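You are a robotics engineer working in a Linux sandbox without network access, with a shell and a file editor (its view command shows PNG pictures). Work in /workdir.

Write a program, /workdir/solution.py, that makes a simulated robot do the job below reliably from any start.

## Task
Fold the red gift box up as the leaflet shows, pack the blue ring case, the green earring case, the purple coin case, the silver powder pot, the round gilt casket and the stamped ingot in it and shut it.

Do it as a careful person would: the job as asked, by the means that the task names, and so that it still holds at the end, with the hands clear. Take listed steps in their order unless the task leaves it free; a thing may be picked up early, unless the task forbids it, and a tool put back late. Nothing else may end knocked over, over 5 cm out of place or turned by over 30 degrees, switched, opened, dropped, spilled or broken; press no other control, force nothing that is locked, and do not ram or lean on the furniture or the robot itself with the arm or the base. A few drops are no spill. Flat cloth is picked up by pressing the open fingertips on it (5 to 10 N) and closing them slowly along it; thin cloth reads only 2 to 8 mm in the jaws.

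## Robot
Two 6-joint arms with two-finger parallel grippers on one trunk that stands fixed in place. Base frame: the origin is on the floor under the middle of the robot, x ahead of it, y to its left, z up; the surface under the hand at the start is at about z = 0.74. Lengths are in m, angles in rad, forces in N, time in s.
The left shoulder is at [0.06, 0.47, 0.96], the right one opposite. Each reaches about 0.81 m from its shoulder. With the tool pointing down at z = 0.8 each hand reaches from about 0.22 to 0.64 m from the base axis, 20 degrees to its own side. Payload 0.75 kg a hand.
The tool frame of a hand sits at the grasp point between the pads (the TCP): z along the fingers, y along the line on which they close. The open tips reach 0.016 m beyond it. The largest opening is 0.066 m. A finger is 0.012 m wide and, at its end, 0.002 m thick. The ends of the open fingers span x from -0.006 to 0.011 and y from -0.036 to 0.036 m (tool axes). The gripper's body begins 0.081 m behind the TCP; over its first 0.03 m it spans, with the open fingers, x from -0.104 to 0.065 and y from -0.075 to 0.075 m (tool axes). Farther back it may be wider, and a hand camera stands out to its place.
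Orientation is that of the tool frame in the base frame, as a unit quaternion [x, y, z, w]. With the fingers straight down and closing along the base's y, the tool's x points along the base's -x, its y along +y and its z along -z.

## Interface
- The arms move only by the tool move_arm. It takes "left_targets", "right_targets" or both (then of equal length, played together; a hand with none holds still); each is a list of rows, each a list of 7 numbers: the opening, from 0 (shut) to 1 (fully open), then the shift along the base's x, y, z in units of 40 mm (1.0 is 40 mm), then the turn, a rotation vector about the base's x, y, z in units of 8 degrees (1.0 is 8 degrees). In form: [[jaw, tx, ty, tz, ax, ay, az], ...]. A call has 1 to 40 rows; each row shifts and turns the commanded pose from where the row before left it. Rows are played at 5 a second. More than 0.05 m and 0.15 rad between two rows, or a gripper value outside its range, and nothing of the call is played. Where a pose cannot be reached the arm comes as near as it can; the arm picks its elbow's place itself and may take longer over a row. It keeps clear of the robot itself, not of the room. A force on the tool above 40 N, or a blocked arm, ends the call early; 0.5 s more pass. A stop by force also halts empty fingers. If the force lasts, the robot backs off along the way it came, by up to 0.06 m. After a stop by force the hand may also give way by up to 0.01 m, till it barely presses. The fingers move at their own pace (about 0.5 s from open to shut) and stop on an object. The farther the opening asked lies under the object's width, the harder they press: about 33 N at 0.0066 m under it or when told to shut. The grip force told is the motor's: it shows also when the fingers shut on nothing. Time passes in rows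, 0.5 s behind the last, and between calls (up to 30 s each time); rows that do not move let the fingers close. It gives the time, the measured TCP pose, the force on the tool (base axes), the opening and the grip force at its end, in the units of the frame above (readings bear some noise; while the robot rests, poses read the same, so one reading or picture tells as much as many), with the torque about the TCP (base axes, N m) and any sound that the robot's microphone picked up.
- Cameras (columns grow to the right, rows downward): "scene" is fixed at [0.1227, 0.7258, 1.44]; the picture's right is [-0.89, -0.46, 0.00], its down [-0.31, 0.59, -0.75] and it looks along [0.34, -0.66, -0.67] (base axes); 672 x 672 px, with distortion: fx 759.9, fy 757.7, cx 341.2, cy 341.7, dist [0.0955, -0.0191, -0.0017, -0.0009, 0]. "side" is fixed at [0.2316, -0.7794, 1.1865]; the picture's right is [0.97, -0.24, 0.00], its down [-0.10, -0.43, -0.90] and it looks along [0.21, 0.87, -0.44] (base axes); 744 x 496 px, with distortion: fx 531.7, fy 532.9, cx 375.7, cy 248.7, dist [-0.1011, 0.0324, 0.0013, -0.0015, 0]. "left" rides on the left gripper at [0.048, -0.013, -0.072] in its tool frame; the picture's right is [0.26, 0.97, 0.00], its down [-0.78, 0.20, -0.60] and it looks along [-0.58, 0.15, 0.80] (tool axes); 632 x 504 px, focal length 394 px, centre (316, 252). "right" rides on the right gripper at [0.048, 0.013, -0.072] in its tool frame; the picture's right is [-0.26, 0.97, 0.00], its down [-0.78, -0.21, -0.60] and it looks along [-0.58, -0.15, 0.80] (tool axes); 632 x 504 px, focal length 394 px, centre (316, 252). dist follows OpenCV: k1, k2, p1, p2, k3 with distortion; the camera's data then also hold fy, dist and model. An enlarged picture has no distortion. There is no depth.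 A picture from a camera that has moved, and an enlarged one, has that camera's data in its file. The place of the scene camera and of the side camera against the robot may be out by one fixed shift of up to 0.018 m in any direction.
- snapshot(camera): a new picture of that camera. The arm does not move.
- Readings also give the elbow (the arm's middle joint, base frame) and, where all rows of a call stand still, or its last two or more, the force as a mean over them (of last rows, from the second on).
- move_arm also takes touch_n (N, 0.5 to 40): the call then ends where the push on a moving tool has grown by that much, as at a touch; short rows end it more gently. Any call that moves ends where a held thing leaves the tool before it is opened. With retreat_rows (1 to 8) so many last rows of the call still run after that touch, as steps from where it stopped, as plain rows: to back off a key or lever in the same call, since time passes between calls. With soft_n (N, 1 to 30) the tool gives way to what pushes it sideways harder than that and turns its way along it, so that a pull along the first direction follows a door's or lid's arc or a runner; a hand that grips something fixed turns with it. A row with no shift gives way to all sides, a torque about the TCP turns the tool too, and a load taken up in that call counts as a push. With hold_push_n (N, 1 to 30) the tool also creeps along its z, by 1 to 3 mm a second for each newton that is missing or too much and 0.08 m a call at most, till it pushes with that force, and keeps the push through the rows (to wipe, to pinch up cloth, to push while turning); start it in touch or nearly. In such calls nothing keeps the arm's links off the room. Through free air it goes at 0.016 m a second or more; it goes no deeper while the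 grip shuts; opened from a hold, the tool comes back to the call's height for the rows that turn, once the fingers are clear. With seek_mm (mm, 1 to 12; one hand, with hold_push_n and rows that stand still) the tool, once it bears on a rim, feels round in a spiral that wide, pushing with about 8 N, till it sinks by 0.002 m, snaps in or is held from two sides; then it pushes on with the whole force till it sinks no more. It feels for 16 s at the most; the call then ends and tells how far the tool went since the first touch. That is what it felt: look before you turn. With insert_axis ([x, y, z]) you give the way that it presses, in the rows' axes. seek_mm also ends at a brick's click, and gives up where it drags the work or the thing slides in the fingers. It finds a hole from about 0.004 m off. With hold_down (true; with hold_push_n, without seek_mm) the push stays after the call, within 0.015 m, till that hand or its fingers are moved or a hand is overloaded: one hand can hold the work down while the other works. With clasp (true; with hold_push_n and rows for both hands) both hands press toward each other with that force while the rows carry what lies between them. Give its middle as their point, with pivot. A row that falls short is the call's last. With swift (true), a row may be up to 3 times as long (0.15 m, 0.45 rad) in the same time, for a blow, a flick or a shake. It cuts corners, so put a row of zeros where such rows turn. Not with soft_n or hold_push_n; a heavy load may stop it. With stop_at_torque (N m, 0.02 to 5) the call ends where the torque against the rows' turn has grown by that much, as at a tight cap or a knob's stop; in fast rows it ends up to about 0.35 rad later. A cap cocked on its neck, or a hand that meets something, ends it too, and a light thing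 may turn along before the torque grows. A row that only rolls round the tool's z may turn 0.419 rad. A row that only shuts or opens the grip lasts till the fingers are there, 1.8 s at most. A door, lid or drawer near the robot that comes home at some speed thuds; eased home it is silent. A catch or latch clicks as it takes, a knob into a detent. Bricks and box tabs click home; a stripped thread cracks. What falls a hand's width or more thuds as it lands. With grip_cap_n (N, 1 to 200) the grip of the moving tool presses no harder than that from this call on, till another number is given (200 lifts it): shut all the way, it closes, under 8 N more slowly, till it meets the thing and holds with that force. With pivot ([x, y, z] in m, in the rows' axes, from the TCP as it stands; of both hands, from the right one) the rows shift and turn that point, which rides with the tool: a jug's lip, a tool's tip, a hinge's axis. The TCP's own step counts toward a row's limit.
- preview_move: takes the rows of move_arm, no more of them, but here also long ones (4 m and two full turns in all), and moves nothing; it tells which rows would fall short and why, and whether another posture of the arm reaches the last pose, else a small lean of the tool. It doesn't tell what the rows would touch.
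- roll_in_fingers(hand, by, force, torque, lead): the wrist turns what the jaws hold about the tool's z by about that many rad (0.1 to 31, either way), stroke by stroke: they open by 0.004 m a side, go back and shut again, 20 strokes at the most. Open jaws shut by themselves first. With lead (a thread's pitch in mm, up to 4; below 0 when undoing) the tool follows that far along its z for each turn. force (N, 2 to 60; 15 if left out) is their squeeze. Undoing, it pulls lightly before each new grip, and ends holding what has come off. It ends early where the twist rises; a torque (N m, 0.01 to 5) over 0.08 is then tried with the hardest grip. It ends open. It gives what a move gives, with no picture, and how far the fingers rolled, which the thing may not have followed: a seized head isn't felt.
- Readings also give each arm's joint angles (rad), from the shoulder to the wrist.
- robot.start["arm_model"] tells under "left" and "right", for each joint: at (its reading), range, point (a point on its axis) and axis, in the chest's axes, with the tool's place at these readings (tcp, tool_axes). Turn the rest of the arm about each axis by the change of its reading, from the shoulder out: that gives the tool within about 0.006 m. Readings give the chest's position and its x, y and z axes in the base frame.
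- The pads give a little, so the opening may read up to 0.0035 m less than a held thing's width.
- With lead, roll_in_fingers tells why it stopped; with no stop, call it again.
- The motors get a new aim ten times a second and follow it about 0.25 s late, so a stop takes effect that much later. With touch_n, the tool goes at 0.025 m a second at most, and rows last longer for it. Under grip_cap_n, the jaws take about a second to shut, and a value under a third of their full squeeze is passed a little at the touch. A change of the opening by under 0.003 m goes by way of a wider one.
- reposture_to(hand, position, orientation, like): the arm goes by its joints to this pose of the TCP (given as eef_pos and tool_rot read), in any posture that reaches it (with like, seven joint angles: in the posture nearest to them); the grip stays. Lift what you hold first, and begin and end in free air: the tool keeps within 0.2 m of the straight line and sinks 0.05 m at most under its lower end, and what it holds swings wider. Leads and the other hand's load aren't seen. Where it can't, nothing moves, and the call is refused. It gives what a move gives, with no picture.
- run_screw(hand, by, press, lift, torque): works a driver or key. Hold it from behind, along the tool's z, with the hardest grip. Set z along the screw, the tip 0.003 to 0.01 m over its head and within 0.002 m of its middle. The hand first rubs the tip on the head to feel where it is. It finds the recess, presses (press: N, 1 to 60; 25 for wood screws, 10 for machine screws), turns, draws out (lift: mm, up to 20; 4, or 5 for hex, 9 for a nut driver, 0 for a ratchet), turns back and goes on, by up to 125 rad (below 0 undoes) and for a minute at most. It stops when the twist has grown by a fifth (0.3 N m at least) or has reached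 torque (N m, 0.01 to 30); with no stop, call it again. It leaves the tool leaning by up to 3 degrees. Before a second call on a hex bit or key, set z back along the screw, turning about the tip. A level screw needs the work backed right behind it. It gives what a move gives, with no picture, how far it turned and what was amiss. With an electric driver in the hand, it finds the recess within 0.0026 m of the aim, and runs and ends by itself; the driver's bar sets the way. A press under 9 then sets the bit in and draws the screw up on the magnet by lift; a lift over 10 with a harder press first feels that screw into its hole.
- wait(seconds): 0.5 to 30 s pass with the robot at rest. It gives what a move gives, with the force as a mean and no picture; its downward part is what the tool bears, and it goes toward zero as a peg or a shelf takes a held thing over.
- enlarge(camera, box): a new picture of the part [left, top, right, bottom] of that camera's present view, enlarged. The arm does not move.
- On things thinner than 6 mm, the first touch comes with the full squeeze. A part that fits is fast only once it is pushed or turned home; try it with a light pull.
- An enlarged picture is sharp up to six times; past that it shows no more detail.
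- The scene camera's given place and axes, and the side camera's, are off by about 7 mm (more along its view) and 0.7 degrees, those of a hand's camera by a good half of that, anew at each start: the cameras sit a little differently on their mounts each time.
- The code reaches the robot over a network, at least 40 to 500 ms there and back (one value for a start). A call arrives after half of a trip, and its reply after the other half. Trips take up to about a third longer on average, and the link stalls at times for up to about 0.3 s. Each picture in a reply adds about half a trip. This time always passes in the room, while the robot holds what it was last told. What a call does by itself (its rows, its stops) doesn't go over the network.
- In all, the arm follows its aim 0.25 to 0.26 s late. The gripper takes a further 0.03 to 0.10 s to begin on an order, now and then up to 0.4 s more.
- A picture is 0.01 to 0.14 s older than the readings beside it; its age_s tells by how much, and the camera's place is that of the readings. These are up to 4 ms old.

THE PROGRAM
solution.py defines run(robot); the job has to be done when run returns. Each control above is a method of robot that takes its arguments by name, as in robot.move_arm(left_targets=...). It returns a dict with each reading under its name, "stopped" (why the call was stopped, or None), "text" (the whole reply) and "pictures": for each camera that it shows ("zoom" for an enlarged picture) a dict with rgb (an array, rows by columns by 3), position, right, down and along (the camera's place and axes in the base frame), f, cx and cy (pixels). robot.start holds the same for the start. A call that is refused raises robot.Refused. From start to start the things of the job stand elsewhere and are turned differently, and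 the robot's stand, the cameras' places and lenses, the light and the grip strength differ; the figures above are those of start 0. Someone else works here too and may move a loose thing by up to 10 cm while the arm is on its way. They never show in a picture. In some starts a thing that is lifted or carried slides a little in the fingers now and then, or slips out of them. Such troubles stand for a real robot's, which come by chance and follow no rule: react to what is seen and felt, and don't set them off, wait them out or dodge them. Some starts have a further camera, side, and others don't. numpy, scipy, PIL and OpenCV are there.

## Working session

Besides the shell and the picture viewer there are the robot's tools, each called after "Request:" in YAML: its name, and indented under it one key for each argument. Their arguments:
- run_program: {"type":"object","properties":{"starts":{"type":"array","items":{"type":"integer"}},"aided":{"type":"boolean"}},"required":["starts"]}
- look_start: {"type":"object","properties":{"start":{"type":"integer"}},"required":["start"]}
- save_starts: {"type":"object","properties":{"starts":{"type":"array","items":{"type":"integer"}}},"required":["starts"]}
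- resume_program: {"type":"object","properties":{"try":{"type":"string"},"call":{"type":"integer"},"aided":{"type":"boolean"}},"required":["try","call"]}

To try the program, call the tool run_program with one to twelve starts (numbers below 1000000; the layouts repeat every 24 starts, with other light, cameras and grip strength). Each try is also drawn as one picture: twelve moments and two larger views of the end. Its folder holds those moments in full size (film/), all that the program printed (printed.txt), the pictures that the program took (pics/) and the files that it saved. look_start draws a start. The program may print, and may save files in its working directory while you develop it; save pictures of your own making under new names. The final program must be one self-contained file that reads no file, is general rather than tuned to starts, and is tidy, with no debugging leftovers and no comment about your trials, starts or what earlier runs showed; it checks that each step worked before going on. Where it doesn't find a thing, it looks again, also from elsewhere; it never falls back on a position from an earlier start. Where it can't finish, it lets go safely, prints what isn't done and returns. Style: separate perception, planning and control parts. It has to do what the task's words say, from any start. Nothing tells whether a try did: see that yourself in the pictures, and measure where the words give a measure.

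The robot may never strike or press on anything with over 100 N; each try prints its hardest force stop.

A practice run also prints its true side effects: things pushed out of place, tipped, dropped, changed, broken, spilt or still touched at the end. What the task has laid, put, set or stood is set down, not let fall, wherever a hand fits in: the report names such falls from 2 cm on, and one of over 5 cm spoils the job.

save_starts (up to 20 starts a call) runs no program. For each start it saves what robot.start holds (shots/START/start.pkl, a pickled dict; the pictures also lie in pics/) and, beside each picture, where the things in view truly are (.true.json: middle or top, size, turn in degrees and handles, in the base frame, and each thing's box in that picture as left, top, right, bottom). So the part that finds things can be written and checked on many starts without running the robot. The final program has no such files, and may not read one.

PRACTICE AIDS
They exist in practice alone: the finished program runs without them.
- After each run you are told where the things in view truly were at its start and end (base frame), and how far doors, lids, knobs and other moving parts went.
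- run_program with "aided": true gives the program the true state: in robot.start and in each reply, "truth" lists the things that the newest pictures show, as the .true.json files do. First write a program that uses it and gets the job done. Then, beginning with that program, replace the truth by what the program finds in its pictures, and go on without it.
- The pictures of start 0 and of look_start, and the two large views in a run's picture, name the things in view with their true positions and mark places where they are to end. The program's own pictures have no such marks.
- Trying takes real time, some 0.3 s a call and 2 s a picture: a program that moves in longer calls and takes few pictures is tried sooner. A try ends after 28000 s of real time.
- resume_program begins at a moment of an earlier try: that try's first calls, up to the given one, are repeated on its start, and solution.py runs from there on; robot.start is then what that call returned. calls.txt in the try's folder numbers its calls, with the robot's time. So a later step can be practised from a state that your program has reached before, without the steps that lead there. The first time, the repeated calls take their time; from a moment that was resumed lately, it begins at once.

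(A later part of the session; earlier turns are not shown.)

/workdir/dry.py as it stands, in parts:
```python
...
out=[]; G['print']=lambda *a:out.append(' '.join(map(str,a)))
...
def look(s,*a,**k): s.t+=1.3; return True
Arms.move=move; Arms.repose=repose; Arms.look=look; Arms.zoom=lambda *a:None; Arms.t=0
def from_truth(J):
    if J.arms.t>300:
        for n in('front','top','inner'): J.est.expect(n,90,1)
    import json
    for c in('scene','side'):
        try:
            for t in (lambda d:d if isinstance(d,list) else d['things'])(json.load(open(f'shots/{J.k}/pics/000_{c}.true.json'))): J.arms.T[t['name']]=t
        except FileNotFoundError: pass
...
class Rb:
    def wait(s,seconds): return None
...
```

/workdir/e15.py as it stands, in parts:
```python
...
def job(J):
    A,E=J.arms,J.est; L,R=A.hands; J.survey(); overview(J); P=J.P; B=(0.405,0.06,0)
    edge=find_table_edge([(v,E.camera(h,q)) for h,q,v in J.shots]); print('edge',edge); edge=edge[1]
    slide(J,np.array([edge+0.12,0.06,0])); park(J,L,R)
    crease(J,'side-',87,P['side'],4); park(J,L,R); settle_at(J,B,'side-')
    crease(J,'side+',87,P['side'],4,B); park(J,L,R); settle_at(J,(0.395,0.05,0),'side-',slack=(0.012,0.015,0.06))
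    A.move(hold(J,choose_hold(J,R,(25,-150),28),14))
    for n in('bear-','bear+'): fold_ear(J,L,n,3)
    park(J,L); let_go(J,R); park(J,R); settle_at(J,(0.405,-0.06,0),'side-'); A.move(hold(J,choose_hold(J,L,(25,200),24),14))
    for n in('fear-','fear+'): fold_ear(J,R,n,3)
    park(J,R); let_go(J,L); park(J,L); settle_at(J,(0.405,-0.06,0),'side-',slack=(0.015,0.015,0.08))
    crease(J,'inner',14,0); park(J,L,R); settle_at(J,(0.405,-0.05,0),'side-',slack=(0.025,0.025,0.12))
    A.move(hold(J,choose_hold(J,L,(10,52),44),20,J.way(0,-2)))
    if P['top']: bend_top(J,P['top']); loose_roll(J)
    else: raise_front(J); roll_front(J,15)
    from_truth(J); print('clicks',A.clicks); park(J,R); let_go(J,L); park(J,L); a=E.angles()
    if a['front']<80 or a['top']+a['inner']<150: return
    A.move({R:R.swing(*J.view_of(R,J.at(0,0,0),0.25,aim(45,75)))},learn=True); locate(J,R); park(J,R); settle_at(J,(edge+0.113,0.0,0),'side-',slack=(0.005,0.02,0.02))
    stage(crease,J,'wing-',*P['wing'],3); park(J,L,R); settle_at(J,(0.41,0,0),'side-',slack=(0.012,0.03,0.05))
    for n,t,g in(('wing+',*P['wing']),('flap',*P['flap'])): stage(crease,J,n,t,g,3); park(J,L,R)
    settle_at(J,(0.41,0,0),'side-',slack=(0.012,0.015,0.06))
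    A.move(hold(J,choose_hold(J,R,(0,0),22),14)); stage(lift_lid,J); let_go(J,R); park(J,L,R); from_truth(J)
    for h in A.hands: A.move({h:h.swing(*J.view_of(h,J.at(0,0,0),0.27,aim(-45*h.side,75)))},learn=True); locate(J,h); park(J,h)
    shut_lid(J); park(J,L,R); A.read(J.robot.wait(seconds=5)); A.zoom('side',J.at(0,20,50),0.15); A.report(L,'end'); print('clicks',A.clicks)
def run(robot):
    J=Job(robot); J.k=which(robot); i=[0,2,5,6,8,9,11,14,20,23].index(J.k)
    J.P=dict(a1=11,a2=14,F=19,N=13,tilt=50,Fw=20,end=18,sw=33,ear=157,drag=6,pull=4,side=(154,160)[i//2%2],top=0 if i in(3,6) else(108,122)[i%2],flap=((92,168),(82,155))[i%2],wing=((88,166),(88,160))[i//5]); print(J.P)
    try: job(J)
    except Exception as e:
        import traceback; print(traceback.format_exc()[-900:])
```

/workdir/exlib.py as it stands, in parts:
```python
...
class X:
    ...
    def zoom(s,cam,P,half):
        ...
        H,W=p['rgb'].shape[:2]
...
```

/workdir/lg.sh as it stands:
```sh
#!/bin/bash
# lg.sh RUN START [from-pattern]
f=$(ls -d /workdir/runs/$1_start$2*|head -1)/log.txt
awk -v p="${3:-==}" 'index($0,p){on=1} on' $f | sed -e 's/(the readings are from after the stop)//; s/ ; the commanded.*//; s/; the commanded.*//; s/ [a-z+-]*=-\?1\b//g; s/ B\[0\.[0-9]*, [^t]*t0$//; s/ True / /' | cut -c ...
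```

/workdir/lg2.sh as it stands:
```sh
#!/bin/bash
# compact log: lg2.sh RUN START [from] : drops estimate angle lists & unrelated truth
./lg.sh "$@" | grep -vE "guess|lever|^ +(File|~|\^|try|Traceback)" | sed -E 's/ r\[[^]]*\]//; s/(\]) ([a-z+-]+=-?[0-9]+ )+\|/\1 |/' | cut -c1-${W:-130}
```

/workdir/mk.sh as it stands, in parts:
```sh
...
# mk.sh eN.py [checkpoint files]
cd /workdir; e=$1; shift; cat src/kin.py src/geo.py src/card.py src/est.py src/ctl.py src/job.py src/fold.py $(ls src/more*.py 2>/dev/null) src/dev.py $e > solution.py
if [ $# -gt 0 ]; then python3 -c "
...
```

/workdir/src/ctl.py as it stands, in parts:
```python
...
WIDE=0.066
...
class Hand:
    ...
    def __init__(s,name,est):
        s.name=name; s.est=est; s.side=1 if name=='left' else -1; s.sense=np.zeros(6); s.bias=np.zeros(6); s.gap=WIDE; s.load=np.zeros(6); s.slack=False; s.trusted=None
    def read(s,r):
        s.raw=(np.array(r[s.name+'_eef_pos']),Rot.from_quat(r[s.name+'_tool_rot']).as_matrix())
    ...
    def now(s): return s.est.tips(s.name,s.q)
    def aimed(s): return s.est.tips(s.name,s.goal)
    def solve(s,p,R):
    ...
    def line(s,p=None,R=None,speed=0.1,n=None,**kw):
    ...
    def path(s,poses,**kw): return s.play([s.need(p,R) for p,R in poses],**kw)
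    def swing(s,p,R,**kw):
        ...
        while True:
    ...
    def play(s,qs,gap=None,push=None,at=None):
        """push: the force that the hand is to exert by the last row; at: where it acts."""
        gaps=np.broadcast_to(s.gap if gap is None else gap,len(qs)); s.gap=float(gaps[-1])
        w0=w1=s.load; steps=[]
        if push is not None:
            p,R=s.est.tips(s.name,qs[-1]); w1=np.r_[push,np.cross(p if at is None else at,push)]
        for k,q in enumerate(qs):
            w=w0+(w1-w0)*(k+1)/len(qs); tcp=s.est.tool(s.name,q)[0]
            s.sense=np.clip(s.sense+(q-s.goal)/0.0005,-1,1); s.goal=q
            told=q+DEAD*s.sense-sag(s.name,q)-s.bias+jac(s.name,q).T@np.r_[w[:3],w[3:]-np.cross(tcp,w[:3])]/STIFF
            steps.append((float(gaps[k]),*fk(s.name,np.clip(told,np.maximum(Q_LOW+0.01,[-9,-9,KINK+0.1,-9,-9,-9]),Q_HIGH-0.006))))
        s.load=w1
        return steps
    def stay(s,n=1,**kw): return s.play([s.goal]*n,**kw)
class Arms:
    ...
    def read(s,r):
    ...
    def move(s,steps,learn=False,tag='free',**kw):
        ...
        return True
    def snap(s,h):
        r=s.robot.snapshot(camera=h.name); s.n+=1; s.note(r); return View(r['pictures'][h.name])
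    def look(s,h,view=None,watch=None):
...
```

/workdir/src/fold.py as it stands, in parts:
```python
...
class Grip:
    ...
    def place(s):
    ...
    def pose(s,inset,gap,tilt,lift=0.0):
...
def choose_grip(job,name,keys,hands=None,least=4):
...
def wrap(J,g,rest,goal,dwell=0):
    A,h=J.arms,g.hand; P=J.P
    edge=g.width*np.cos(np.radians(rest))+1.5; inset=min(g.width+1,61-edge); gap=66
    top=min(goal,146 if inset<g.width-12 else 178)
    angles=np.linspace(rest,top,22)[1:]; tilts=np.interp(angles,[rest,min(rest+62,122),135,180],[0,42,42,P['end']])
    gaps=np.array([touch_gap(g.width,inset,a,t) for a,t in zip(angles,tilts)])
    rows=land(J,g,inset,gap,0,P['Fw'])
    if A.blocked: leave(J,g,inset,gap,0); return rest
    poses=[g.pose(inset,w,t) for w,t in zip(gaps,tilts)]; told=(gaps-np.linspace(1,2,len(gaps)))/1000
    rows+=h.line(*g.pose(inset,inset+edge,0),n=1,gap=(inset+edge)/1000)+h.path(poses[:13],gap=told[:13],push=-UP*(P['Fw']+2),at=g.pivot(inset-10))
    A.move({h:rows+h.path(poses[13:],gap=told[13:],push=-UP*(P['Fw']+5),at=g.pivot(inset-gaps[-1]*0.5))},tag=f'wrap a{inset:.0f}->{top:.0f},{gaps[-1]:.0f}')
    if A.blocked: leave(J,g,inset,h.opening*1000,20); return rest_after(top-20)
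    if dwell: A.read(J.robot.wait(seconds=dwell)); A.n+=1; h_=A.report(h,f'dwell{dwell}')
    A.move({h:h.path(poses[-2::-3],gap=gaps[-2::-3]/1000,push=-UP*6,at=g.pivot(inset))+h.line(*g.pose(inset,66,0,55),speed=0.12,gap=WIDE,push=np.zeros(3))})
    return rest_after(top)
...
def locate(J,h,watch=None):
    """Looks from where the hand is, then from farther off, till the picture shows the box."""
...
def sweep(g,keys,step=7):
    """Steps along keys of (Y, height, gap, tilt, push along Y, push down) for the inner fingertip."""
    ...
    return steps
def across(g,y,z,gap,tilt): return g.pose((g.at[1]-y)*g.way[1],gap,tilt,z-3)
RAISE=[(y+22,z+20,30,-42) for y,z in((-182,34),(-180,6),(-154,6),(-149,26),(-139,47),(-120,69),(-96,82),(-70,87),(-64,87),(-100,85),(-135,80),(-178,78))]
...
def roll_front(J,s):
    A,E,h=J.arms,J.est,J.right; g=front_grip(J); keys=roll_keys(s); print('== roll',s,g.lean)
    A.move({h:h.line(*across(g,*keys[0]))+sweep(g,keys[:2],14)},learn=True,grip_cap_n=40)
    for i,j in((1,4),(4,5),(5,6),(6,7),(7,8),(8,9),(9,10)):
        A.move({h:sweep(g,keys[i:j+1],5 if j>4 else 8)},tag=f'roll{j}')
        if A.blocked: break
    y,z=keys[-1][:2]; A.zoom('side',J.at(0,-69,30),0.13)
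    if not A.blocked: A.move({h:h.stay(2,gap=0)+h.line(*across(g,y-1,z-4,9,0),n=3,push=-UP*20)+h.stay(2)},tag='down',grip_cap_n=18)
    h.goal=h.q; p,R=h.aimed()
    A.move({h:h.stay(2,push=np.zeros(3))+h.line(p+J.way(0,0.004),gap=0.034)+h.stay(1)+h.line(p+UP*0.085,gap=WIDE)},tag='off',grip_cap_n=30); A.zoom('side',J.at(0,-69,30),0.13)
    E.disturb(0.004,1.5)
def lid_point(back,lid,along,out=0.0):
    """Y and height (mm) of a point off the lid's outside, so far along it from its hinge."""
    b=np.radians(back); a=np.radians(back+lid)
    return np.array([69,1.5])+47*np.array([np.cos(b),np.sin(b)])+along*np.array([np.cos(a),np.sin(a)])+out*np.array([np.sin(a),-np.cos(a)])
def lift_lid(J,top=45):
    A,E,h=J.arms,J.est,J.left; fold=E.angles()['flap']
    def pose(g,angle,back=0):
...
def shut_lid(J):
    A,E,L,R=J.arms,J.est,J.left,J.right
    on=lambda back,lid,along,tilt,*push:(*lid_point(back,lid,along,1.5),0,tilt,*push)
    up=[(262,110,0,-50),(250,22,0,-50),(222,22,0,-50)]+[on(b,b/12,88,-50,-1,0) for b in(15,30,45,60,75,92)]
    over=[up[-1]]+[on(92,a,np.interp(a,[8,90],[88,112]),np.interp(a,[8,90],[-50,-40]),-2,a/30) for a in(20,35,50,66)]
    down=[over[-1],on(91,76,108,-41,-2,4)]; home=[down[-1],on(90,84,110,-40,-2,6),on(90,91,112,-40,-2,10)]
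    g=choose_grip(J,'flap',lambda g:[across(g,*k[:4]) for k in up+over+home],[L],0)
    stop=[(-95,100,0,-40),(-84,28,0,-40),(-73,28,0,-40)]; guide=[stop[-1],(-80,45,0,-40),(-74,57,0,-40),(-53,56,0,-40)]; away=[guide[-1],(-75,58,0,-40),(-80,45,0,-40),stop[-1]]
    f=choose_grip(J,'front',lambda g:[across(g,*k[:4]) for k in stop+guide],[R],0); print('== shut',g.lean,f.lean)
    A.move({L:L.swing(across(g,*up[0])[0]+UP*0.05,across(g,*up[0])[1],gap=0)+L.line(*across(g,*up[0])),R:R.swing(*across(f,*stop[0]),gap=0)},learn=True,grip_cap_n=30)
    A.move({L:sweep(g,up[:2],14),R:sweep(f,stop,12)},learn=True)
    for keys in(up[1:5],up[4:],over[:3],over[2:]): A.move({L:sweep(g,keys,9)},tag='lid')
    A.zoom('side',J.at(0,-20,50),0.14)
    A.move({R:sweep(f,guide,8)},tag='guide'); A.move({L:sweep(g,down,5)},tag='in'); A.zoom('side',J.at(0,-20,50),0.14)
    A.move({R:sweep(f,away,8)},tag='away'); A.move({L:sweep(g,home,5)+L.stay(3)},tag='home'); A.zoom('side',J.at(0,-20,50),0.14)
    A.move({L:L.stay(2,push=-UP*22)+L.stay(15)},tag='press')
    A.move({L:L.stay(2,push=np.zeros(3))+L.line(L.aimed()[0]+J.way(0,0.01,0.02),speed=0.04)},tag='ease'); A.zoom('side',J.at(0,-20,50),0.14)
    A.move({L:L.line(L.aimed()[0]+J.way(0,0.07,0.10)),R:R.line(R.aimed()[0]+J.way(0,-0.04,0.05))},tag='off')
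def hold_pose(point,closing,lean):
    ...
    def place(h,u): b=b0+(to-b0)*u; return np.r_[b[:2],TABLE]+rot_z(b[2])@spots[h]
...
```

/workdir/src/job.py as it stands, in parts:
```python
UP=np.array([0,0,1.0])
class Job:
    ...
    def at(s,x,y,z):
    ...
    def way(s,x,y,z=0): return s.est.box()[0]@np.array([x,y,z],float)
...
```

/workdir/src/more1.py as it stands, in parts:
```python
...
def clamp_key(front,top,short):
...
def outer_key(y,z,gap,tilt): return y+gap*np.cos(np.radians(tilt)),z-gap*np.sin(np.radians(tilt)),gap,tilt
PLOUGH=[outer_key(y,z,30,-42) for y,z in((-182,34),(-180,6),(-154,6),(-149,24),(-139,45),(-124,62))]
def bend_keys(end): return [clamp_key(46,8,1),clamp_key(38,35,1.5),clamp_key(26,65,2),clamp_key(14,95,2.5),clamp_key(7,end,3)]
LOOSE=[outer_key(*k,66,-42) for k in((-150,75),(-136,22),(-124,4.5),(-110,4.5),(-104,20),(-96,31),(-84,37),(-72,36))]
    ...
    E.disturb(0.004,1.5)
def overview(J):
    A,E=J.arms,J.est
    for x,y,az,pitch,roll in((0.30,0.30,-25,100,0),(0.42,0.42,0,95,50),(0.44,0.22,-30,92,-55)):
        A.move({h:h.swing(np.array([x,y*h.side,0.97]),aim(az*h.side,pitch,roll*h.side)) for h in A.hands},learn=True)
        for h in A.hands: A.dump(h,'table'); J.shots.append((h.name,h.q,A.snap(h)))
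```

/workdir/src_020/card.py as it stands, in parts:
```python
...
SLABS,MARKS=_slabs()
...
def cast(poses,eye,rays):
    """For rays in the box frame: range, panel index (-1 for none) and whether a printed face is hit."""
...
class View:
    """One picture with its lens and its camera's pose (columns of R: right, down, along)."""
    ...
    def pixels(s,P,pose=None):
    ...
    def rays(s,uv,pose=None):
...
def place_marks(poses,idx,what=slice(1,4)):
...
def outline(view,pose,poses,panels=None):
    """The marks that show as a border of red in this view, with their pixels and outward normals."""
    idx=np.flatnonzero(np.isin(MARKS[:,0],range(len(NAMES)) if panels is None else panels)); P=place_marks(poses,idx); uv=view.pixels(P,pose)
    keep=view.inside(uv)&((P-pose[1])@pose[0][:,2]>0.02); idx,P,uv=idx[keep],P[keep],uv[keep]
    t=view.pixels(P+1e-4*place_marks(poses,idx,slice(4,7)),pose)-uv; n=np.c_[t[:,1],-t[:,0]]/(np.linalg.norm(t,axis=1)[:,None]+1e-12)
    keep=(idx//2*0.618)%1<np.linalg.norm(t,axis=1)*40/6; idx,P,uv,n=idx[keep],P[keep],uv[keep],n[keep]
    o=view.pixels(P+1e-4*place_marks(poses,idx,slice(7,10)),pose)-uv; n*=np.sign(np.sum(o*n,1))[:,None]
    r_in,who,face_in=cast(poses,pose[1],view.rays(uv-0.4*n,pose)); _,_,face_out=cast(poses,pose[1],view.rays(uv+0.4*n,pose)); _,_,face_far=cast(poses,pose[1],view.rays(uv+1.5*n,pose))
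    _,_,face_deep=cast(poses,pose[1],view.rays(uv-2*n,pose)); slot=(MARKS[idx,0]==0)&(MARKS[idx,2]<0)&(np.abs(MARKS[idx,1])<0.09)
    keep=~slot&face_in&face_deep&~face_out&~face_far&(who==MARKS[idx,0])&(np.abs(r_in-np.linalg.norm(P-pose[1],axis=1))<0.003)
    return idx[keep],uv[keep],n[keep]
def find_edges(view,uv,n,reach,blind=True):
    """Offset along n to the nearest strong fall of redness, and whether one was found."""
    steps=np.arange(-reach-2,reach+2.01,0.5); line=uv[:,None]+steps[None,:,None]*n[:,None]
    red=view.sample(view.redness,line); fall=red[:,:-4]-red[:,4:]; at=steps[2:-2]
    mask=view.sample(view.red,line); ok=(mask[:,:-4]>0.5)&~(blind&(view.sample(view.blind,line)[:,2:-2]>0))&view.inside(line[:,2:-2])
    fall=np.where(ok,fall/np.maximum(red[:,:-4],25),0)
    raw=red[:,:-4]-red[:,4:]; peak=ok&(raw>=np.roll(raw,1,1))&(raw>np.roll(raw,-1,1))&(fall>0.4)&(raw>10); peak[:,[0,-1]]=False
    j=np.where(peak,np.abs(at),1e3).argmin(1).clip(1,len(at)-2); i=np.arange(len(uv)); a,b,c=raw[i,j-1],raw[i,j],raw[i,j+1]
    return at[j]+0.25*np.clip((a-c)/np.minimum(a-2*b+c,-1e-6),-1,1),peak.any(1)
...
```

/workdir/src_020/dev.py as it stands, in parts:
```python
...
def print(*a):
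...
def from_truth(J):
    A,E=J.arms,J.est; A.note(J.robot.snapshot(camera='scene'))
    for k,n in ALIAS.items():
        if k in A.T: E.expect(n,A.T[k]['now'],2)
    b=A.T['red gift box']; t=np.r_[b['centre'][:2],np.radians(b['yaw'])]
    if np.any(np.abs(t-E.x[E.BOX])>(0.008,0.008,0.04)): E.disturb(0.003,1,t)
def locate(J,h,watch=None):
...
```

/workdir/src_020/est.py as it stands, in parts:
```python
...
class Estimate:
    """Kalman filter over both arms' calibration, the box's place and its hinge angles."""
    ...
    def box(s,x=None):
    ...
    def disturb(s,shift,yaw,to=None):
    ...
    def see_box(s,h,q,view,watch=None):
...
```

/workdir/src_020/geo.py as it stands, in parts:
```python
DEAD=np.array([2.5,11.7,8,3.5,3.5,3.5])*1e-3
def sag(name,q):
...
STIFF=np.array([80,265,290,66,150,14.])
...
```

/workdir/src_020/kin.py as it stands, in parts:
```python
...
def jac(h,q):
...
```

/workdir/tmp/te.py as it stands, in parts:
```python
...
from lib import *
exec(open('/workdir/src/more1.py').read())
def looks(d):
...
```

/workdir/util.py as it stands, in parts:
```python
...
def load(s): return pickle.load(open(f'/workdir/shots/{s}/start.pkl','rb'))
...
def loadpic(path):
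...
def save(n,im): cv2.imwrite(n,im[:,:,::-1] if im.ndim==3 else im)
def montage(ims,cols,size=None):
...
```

```bash
cd /workdir && python3 st.py 021 | cut -c1-260; W=150 ./lg2.sh 021 23 "== slide" | head -42 | tail -34 | sed -E 's/ (fear|bear|wing|flap|lid|back)[+-]?=-?[0-9]+//g'
```

```text
021_start0 
    side-l4:>0 P(0.68/-3.5 F24 o58 g12)>25 P(0.81/-1.5 F23 o52 g12)>41 W135V>78 W146>87 W148>89>88
    side+l16:>0 P(0.25/-1.9 F15 o56 g13)>1 P(0.37/-2.3 F15 o58 g12)>13 P(0.7/-1.5 F12 o54 g7)>30 P(0.29/-1.5 F20 o39 g7)>56 W135>78 W147>86 W150>89>89
    innerr4:>0 P(0.81/-2.3 F22 o63 g12)>-8 P(0.99/-2.2 F30 o62 g12)>15
021_start2 
    side-l12:>0 P(0.74/-3.5 F27 o59 g12)>4 P(0.63/-3.9 F28 o60 g11)>20 P(0.42/-1.5 F24 o55 g12)>37 W135V>77 W150>89>89
    side+l12:>0 P(0.43/-1.9 F16 o59 g11)>22 P(0.5/-1.5 F11 o49 g7)>38 W138>81 W148>87
    innerr4:>0 P(0.8/-2.7 F25 o56 g11)>5
021_start5 
    side-l8:>0 P(0.61/-3.5 F23 o54 g11)>23 P(0.67/-1.5 F26 o54 g12)>41 W135V>78 W152>88>88
    side+l14:>0 P(0.28/-2.3 F15 o57 g11)>13 P(0.57/-1.5 F15 o58 g10)>30 P(0.21/-1.5 F16 o49 g8)>52 W137>79 W154>90
    innerr4:>0 P(0.71/-2.3 F24 o55 g11)!>6
021_start6 
    side-l6:>0 P(0.58/-3.5 F22 o56 g12)>26 P(0.55/-1.5 F24 o51 g11)>42 W138V>80 W154V>90>90
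    side+l14:>0 P(0.43/-2.3 F15 o55 g12)>11 P(0.54/-1.5 F14 o61 g12)>27 P(0.38/-1.5 F13 o49 g8)>44>44>43 W143>84 W155>91
    innerr6:>0!>2!>2!>2!>2 P(0.18/-3.0 F34 o57 g11)>13
021_start8 
    side-l4:>0 P(0.64/-3.5 F27 o60 g12)>26 P(0.54/-1.5 F27 o54 g12)>47 W133>77 W149V>87 W156V>92>92
    side+l12:>0 P(0.54/-1.9 F19 o57 g13)>15 P(0.25/-1.5 F12 o54 g8)>33 W136>79 W150>88
021_start9 
    side-l4:>0 P(0.77/-3.5 F24 o57 g12)>26 P(0.51/-1.5 F23 o53 g13)>42 W118V>70 W129V>73 W150V>88>87
    side+l14:>0 P(0.57/-1.7 F15 o56 g13)>2 P(0.4/-1.8 F15 o57 g13)>22 P(0.62/-1.5 F13 o54 g8)>38 W135>78 W149>88>88
    innerr4:>0 P(0.24/-2.3 F22 o56 g12)>10
021_start11 
    side-l8:>0 P(0.73/-3.5 F24 o56 g12)>26 P(0.63/-1.5 F24 o53 g11)>45 W137V>79 W150V>88>88
    side+l12:>0 P(0.49/-1.9 F14 o58 g11)>1 P(0.12/-2.5 F13 o59 g11)>24 P(0.7/-1.5 F13 o55 g9)>39 W134>77 W150>88>88
    innerr6:>0!>2!>2!>2!!!>2!!!>2!!!>2!!!>2!>2>2
021_start14 
    side-l6:>0 P(0.4/-3.5 F23 o58 g11)>26 P(0.37/-1.5 F26 o53 g10)>45 W138!V>113>113
    side+l12:>0 P(0.55/-1.9 F18 o56 g12)>17 P(0.16/-1.5 F8 o54 g5)>33 P(0.55/-1.5 F13 o38 g4)V>53>53>53 W139>80 W151>89
    innerr4:>0 P(0.78/-2.3 F24 o55 g11)>8
021_start20 
    side-l24:>0 P(0.67/-3.5 F25 o57 g12)>24 P(0.47/-1.5 F26 o59 g11)>53 W113V W147>87 W152V>90>90
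    side+l16:>0 P(0.24/-2.3 F16 o56 g12)>14 P(0.2/-1.5 F13 o58 g8)>31 P(0.12/-1.5 F18 o45 g7)>57 W126>74>73>73 W150>88
    innerr4:>0 P(0.36/-2.3 F28 o58 g13)>9
021_start23 
    side-l4:>0 P(0.56/-3.5 F25 o56 g12)>25 P(0.48/-1.5 F24 o53 g12)>44 W112V>68 W24V>23>24
== side- left lean 4
#33 look l (93, 100, 0.2)  B[0.4127 0.0618 -4.8]  | 
#35 land l e[-1.1 2.9 -0.4] F[-2 3 21] o65.4 g0 | 
#36 shut l e[0.6 0.1 -0.0] F[-8 8 25] o55.8 g12 | 
#37 turn->56,48 l e[-3.3 -0.3 -0.8] F[-13 6 22] o43.2 g14 | side-=54
#39 look l (84, 90, 0.8) (36, 41) B[0.4176 0.0592 -4.9] | side-=25
#41 land l e[-0.2 3.1 -0.4] F[-2 2 19] o62.7 g0 | side-=25
#42 shut l e[0.3 0.4 -0.2] F[-7 8 24] o53.3 g12 | side-=25
#43 turn->76,44 l e[-1.5 0.2 -1.2] F[-12 6 22] o37.5 g8 | side-=88
#45 look l (92, 100, 0.1) (49, 53) B[0.4182 0.0590 -4.9] | side-=43
#47 land l e[-1.1 1.3 -0.2] F[-1 0 18] o65.0 g0 | side-=43
#48 wrap a26->146,15 l e[-7.3 -0.8 3.6] F[-12 8 5] o15.9 g1 | side-=109
   TEXT stopped in row 23 (left hand): the held thing left the tool
#49 wrap a26->146,15 r e[-1.0 -0.1 3.8] F[-2 -0 -2] o66.1 g0 | side-=113
#49 wrap a26->146,15 l e[-4.2 -0.6 -1.4] F[3 -4 15] o10.3 g0 | side-=113
#50 dwell4 l e[-3.8 -0.8 -1.3] F[2 -2 16] o10.6 g0 | side-=112
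#52 look l False (0, 58, 0.2) (0, 27) B[0.4182 0.0590 -4.9] | side-=67
   VISION FAILED, truth used
#53 look l (73, 77, 0.5)  B[0.4465 0.0555 -3.9] | side-=67
#55 land l e[2.6 0.8 0.2] F[2 1 14] o65.9 g0 | 
#56 wrap a42->154,21 l e[-1.5 -0.2 -1.4] F[6 -4 20] o16.4 g0 | side-=24
#57 dwell4 l e[-1.5 -0.2 -1.4] F[3 -1 19] o16.5 g0 | side-=24
#59 look l False (31, 84, 0.8) (22, 31) B[0.4465 0.0555 -3.9] | side-=24
   VISION FAILED, truth used
#60 look l (75, 82, 0.5)  B[0.4776 0.0593 -2.0] | side-=24
== carry left 0 [ 0.4776  0.0593 -0.0357] [0.405 0.06  0.   ]
   TEXT left hand out of reach, approached as far as the arm can: row 17 (row 17: the arm would meet the robot's body; short by 0.017 m and 0.07 rad)
#66 grasp l e[-38.4 37.2 47.5] F[-2 6 5] o39.9 g0 | side-=24
   TEXT left hand out of reach, approached as far as the arm can: row 1 (row 1: the arm would meet the robot's body; short by 0.021 m and 0.035 rad)
#67 carry l e[67.5 11.5 2.1] F[2 -7 -8] o0.1 g26 | side-=24
   TEXT left hand out of reach, approached as far as the arm can: row 1 (row 1: the arm would meet the robot's body; short by 0.029 m and 0.07 rad)
   felt [ 0.4714  0.0661 -0.0189]
   TEXT left hand out of reach, approached as far as the arm can: row 3 (row 3: the arm would meet the robot's body; short by 0.025 m and 0.0 rad)
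#69 look l (134, 144, 3.0)  B[0.4768 0.0628 -1.5] | side-=24
```

```bash
cd /workdir && for s in 0 2 5 6 8 11; do grep -m1 "look l False" runs/021_start$s/log.txt | cut -c1-100; done; python3 -c "
from util import *
import re
ims=[]
for s in (0,2,5,6):
    l=[l for l in open(f'runs/021_start{s}/log.txt') if 'look l False' in l][0]; n=int(l.split()[0][1:])
    ims.append(cv2.imread(f'runs/021_start{s}/ov_{n:03d}_left.jpg')[:,:,::-1])
save('tmp/m.png',montage(ims,2))"
```

```text
#51 look l False (0, 69, 0.3) (0, 16) B[0.4275 0.0442 8.1] side-=80 fear-=-6 bear-=-6 | side-=78 bea
#29 look l False (7, 143, 0.9)  B[0.3978 0.0654 -1.9]  |  B[0.419, 0.065, 0.742],-14,t0
#52 look l False (0, 43, 1.3) (0, 1) B[0.4305 0.0419 2.7] side-=80 fear-=-6 bear-=-6 | side-=77 bear
#51 look l False (0, 48, 0.1) (0, 4) B[0.4264 0.0472 2.4] side-=80 fear-=-6 bear-=-6 | side-=80 B[0.
#57 look l False (0, 63, 0.1) (2, 2) B[0.4492 0.0517 11.6] side-=85 fear-=-6 bear-=-6 | side-=87 bea
#51 look l False (0, 50, 0.2) (0, 7) B[0.4331 0.0541 0.7] side-=80 fear-=-6 bear-=-6 | side-=79 bear
```

View /workdir/tmp/m.png

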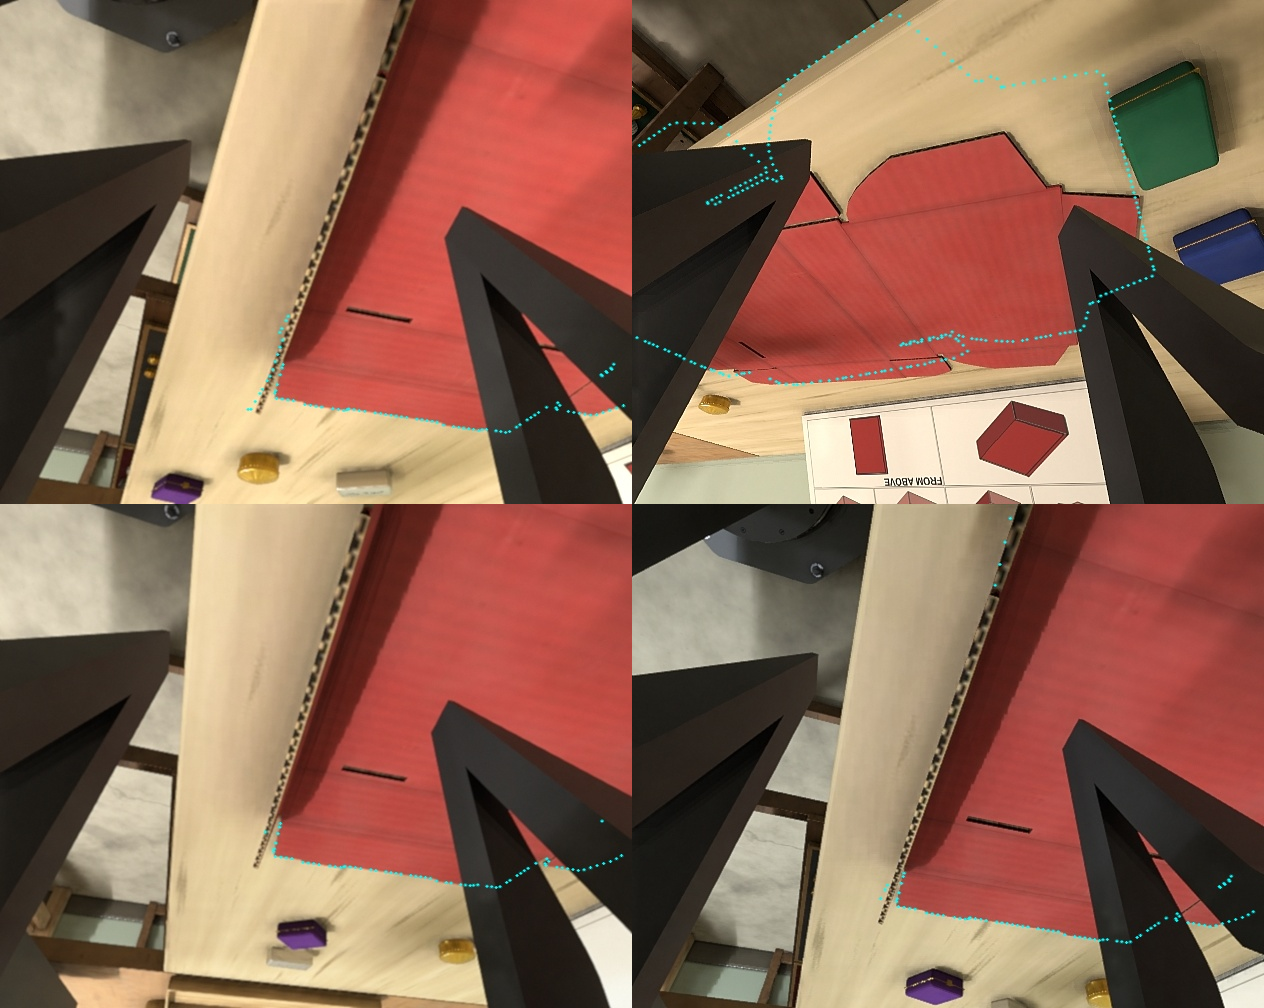

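```bash
cd /workdir
python3 - <<'EOF'
p='src/card.py'; s=open(p).read()
a=s.index("    o=view.pixels(P+1e-4*place_marks(poses,idx,slice(7,10))"); b=s.index("def find_edges")
s=s[:a]+'''    r,who,face=(v.reshape(4,-1) for v in cast(poses,pose[1],view.rays((uv+np.array([-1.7,-0.4,0.4,1.7])[:,None,None]*n).reshape(-1,2),pose)))
    gap=r[1:3]-np.linalg.norm(P-pose[1],axis=1); seen=np.any((who[1:3]==MARKS[idx,0])&(np.abs(gap)<0.003),0)&np.all(gap>-0.012,0)
    slot=(MARKS[idx,0]==0)&(MARKS[idx,2]<0)&(np.abs(MARKS[idx,1])<0.09); sense=np.array([1,1,-1,-1])@face; keep=seen&~slot&(np.abs(sense)==2)
    return idx[keep],uv[keep],(n*sense[:,None]/2)[keep]
'''+s[b:]
open(p,'w').write(s)
p='src/ctl.py'; s=open(p).read()
s=s.replace("s.slack=False; s.trusted=None\n","s.slack=False; s.trusted=None; s.strain=np.zeros(6)\n",1)
s=s.replace("-sag(s.name,q)-s.bias+","-sag(s.name,q)-s.bias+s.strain+")
s=s.replace("    def stay(s,n=1,**kw)",'''    def feel(s,before,most):
        """Works out from the lag how hard the work pushes back, so that the next rows allow for it."""
        offset=s.goal-s.q+DEAD*s.sense+s.strain; moved=s.q-before; ran=np.abs(moved)>0.002
        s.strain=np.where(ran,offset-DEAD*np.sign(moved),np.clip(s.strain,offset-DEAD,offset+DEAD)); s.sense=np.where(ran,np.sign(moved),(offset-s.strain)/DEAD)
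        force=np.linalg.solve(jac(s.name,s.q)[:3,:3].T,(STIFF*s.strain)[:3]); s.strain[:3]*=min(1,most/np.linalg.norm(force)); s.strain[3:]=np.clip(s.strain[3:],-0.05,0.05)
        s.effort=force; s.goal=s.q
    def stay(s,n=1,**kw)''')
s=s.replace("    def snap(s,h):",'''    def follow(s,h,poses,gaps,most=15,chunk=2,exact=False,tag='follow',**kw):
        """Leads the fingertips along the poses in short calls, making up for the lag under load."""
        gaps=np.broadcast_to(gaps,len(poses))
        for i in [*range(0,len(poses),chunk)]+[len(poses)-1]*3*exact:
            before=h.q
            if not s.move({h:h.path(poses[i:i+chunk],gap=gaps[i:i+chunk])},tag=tag if i+chunk>=len(poses) else 'free',**kw): h.strain=np.zeros(6); return False
            miss=np.linalg.norm(h.now()[0]-poses[-1][0]); h.feel(before,most)
            if i+chunk>=len(poses) and miss<0.0012: break
        print('      effort',(s.est.box()[0].T@h.effort).round(1))
        return True
    def snap(s,h):''')
open(p,'w').write(s)
p='src/fold.py'; s=open(p).read()
s=s.replace("tilts=np.interp(angles,[rest,min(rest+62,122),135,180],[0,42,42,P['end']])","tilts=np.interp(angles,[rest,rest+10,min(rest+58,122),135,180],[3,15,42,42,P['end']])")
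s=s.replace("rows+=h.line(*g.pose(inset,inset+edge,0),n=1,gap=(inset+edge)/1000)+","rows+=h.line(*g.pose(inset,inset+edge,2),n=1,gap=(inset+edge+3)/1000)+")
s=s.replace("def across(g,y,z,gap,tilt)",'''def trace(g,keys,step=5,jaws=None,**kw):
    keys=np.array([k[:4] for k in keys],float); way=[]
    for a,b in zip(keys,keys[1:]):
        n=int(max(np.hypot(*(b-a)[:2]),abs(b-a)[3]*1.1,abs(b-a)[2]/1.5)/step)+1; way+=[a+(b-a)*k/n for k in range(1,n+1)]
    return g.job.arms.follow(g.hand,[across(g,*k) for k in way],[k[2]/1000 for k in way] if jaws is None else jaws,**kw)
def across(g,y,z,gap,tilt)''')
a=s.index("    for i,j in((1,4),(4,5),(5,6),(6,7),(7,8),(8,9),(9,10)):"); b=s.index("def lid_point")
s=s[:a]+'''    for i,j in((1,4),(4,5),(5,6),(6,7),(7,8),(8,9),(9,10)):
        if not trace(g,keys[i:j+1],4 if j>4 else 7,most=20,tag=f'roll{j}'): break
    finish_roll(J,g,keys[-1])
def finish_roll(J,g,key):
    A,E,h=J.arms,J.est,J.right; y,z=key[:2]; A.zoom('side',J.at(0,-69,30),0.1)
    if not A.blocked:
        A.move({h:h.stay(5,gap=0)},tag='nip',grip_cap_n=14); trace(g,[key,(y-1,z,9,0)],jaws=0,exact=True,tag='true')
        if not A.clicks: trace(g,[key,(y-1,z-6,9,0)],2,jaws=0,most=24,tag='down')
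        if not A.clicks: A.move({h:h.stay(4,gap=0)},tag='squeeze',grip_cap_n=33); trace(g,[key,(y-3,z-6,9,8)],4,jaws=0,most=24,tag='rock')
    h.strain=np.zeros(6); h.goal=h.q; p,R=h.aimed()
    A.move({h:h.stay(2,push=np.zeros(3))+h.line(p+J.way(0,0.004),gap=0.034)+h.stay(1)+h.line(p+UP*0.085,gap=WIDE)},tag='off',grip_cap_n=30); A.zoom('side',J.at(0,-69,30),0.1)
    E.disturb(0.004,1.5)
'''+s[b:]
a=s.index("    for keys in(up[1:5],up[4:],over[:3],over[2:])"); b=s.index("    A.move({L:L.line(L.aimed()[0]+J.way(0,0.07,0.10))")
s=s[:a]+'''    for keys in(up[1:5],up[4:],over[:3],over[2:]): trace(g,keys,7,chunk=3,most=12,tag='lid')
    A.zoom('side',J.at(0,-20,50),0.14)
    trace(f,guide,6,most=10,tag='guide',exact=True); trace(g,down,4,most=12,tag='in'); A.zoom('side',J.at(0,-20,50),0.14)
    R.strain=np.zeros(6); A.move({R:sweep(f,away,8)},tag='away'); trace(g,home,4,most=15,tag='home',exact=True); A.zoom('side',J.at(0,-20,50),0.14)
    L.strain[1:]=0; A.move({L:L.stay(2,push=-UP*24)+L.stay(15)},tag='press'); L.strain=np.zeros(6)
    A.move({L:L.stay(2,push=np.zeros(3))+L.line(L.aimed()[0]+J.way(0,0.01,0.02),speed=0.04)},tag='ease'); A.zoom('side',J.at(0,-20,50),0.14)
'''+s[b:]
open(p,'w').write(s)
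p='src/more1.py'; s=open(p).read()
a=s.index("def bend_keys"); b=s.index("def overview")
s=s[:a]+'''def bend_keys(end,short): return [clamp_key(46,8,short),clamp_key(38,35,short+0.5),clamp_key(26,65,short+1),clamp_key(14,95,short+2),clamp_key(5,end,short+3)]
LOOSE=[outer_key(y,z,66,t) for y,z,t in((-150,75,-42),(-136,22,-42),(-124,4.5,-42),(-110,4.5,-42),(-104,20,-44),(-96,31,-48),(-84,39,-52),(-71,41,-52))]
for y,z,tilt in((-36,66,-48),(-39,50,-38),(-42,39,-24),(-50,31,-10),(-56,28,-3),(-60.5,27,0)): LOOSE.append((y,z,(y+70.5)/np.cos(np.radians(tilt)),tilt))
def bend_top(J,end,short):
    A,E,h=J.arms,J.est,J.right; keys=bend_keys(end,short); back=[keys[-1],clamp_key(9,100,2.5),clamp_key(13,76,2)]
    g=choose_grip(J,'front',lambda g:[across(g,*k[:4]) for k in PLOUGH+keys+[clamp_key(13,76,110)]],[h],0); print('== bend',g.lean,end,short)
    A.move({h:h.swing(*across(g,-160,85,30,-42),gap=WIDE)+h.stay(1)},learn=True); A.look(h); g.place()
    A.move({h:h.line(*across(g,*PLOUGH[0]),gap=0.03)},learn=True,grip_cap_n=40)
    A.move({h:sweep(g,PLOUGH[:3])},tag='under'); trace(g,PLOUGH[2:],7,chunk=3,tag='plough')
    trace(g,[(*clamp_key(48,10,44)[:2],0,-40),clamp_key(48,10,30),clamp_key(46,10,10)],6,jaws=0.022,tag='astride'); trace(g,[clamp_key(46,10,10),keys[0]],4,jaws=0.011,exact=True,tag='deep')
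    A.zoom('side',J.at(0,-100,30),0.1); A.move({h:h.stay(4,gap=0)},tag='clamp')
    for i in range(4): trace(g,keys[i:i+2],6,tag=f'bend{i}')
    A.zoom('side',J.at(0,-100,30),0.1); A.read(J.robot.wait(seconds=2.5)); A.n+=1; A.report(h,'dwell'); h.strain=np.zeros(6)
    A.move({h:sweep(g,back)+h.stay(2,gap=0.03)+h.line(*across(g,*clamp_key(13,76,110)),gap=WIDE)},tag='off')
    E.disturb(0.004,1.5); from_truth(J); locate(J,h)
def loose_roll(J):
    A,E,h=J.arms,J.est,J.right; keys=LOOSE; g=choose_grip(J,'front',lambda g:[across(g,*k[:4]) for k in keys],[h],0); print('== loose',g.lean)
    A.move({h:h.line(*across(g,*keys[0]),gap=WIDE)+sweep(g,keys[:2],14)},learn=True,grip_cap_n=40); A.move({h:sweep(g,keys[1:4])})
    for i,j in((3,7),(7,8),(8,9),(9,10),(10,11),(11,13)):
        if not trace(g,keys[i:j+1],6 if j<9 else 4,tag=f'roll{j}',most=18): break
    finish_roll(J,g,keys[-1])
'''+s[b:]
open(p,'w').write(s)
p='src/dev.py'; s=open(p).read()
s=s.replace("E.disturb(0.003,1,t)","E.disturb(0.005,2,t)")
open(p,'w').write(s)
s=open('e15.py').read()
s=s.replace("bend_top(J,P['top'])","bend_top(J,*P['top'])").replace("roll_front(J,15)","roll_front(J,10)").replace("[0,2,5,6,8,9,11,14,20,23]","[0,9,20,2,5,8]")
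s=s.replace("side=(154,160)[i//2%2],top=0 if i in(3,6) else(108,122)[i%2]","side=154,top=((128,0),(128,-2),(122,1),(131,-1),0,(125,-3))[i]").replace("[i//5]","[i//3]").replace("Fw=20","Fw=21")
open('e16.py','w').write(s)
EOF
cat > tmp/rl.py <<'EOF'
import sys; sys.path.insert(0,'/workdir')
from lib import *
import time,re
def looks(d):
    L=[]
    with open(d+'/looks.pkl','rb') as f:
        while True:
            try: L.append(pickle.load(f))
            except EOFError: break
    return L
for s in sys.argv[2:]:
    d=f'/workdir/runs/{sys.argv[1]}_start{s}'; L=looks(d); pics=[f for f in sorted(glob.glob(d+'/pics/*.png')) if f.endswith(('left.png','right.png')) and '/000_' not in f]
    log={int(l.split()[0][1:]):l for l in open(d+'/log.txt') if ' look ' in l}; out=[]
    for k,f in zip(L,pics):
        if k['watch'] in(None,'table'): continue
        E=Estimate(); E.__dict__.update(k['est']); v=View(loadpic(f)); ok=E.see_box(k['h'],k['q'],v,k['watch']); m=re.search(re.escape(k['watch'])+r'=(-?\d+)',log[k['n']].split('|')[1])
        out.append(f"{k['watch']}:{'' if ok else 'FAIL'}{E.shown[1][k['watch']]:.0f}/{m.group(1) if m else '?'}({E.own[0]}/{E.own[1]})")
    print(s,' '.join(out))
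EOF
python3 tmp/rl.py 021 0 5 14 20; ./mk.sh e16.py; python3 - <<'EOF'
s=open('/workdir/dry.py').read()
if 'feel' not in s: s=s.replace("Arms.move=move;","Hand.feel=lambda s,*a:setattr(s,'effort',np.zeros(3))\nArms.move=move;"); open('/workdir/dry.py','w').write(s)
EOF
python3 dry.py 0 9 20 2 5 8 2>&1 | cut -c1-420 | sed 's/.*fear+R//'
```

```text
0 side-:25/25(45/47) side-:41/40(48/52) side-:FAIL80/78(32/65) side-:87/86(54/62) side-:89/88(62/84) side+:1/1(55/60) side+:13/13(48/58) side+:30/30(40/41) side+:56/55(41/42) side+:78/77(35/35) side+:86/86(34/38) side+:89/89(28/36) bear-:88/88(26/26) bear+:88/88(24/25) fear-:88/89(26/28) fear+:87/87(30/32) inner:-8/?(46/49) inner:15/24(43/45)
5 side-:23/24(41/43) side-:41/41(45/46) side-:79/77(28/39) side-:89/88(49/50) side+:13/12(46/54) side+:30/30(25/25) side+:52/52(44/44) side+:79/79(42/43) side+:91/89(55/61) bear-:88/88(23/23) bear+:88/88(25/25) fear-:88/89(22/28) fear+:88/88(29/32) inner:6/16(46/48)
14 side-:25/26(48/51) side-:45/45(45/47) side-:113/113(23/31) side+:17/17(44/45) side+:33/33(35/35) side+:FAIL81/53(27/44) side+:80/80(44/45) side+:89/88(30/36) bear-:88/88(21/21) bear+:88/88(25/25) fear-:87/88(25/26) fear+:88/88(31/32) inner:8/16(47/49)
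20 side-:24/25(21/22) side-:53/52(41/43) side-:FAIL93/70(27/100) side-:86/86(38/40) side-:90/90(27/33) side+:14/13(45/54) side+:31/31(22/23) side+:57/56(23/23) side+:74/72(29/30) side+:88/88(19/30) bear-:89/89(23/23) bear+:89/89(19/21) fear-:89/90(26/33) fear+:89/90(29/30) inner:9/19(46/48)
 (1, 0, 0) innerR:4 bend 0 128 0 loose 0 carryL 0  wing-L:4 carryL 0  wing+L:4 flapL:4 lift lid 0 shut 0 0 []
 (1, 0, 0) innerR:4 bend 0 128 -2 loose 0 carryL 0  wing-L:4 carryL 0  wing+L:4 flapL:4 lift lid 0 shut 0 0 []
 (1, 0, 0) innerR:4 bend 0 122 1 loose 0 carryL 0  wing-L:4 carryL 0  wing+L:4 flapL:4 lift lid 0 shut 0 0 []
 (1, 0, 0) innerR:4 bend 2 131 -1 loose 0 carryL 0  wing-L:4 carryL 0  wing+L:4 flapL:4 lift lid 0 shut 0 0 []
 (1, 0, 0) innerR:4 raise:0 roll 10 0 carryL 0  wing-L:4 carryL 0  wing+L:4 flapL:4 lift lid 0 shut 0 0 []
 (1, 0, 0) innerR:4 bend 0 125 -3 loose 0 carryL 0  wing-L:4 carryL 0  wing+L:4 flapL:4 lift lid 0 shut 0 0 []
```

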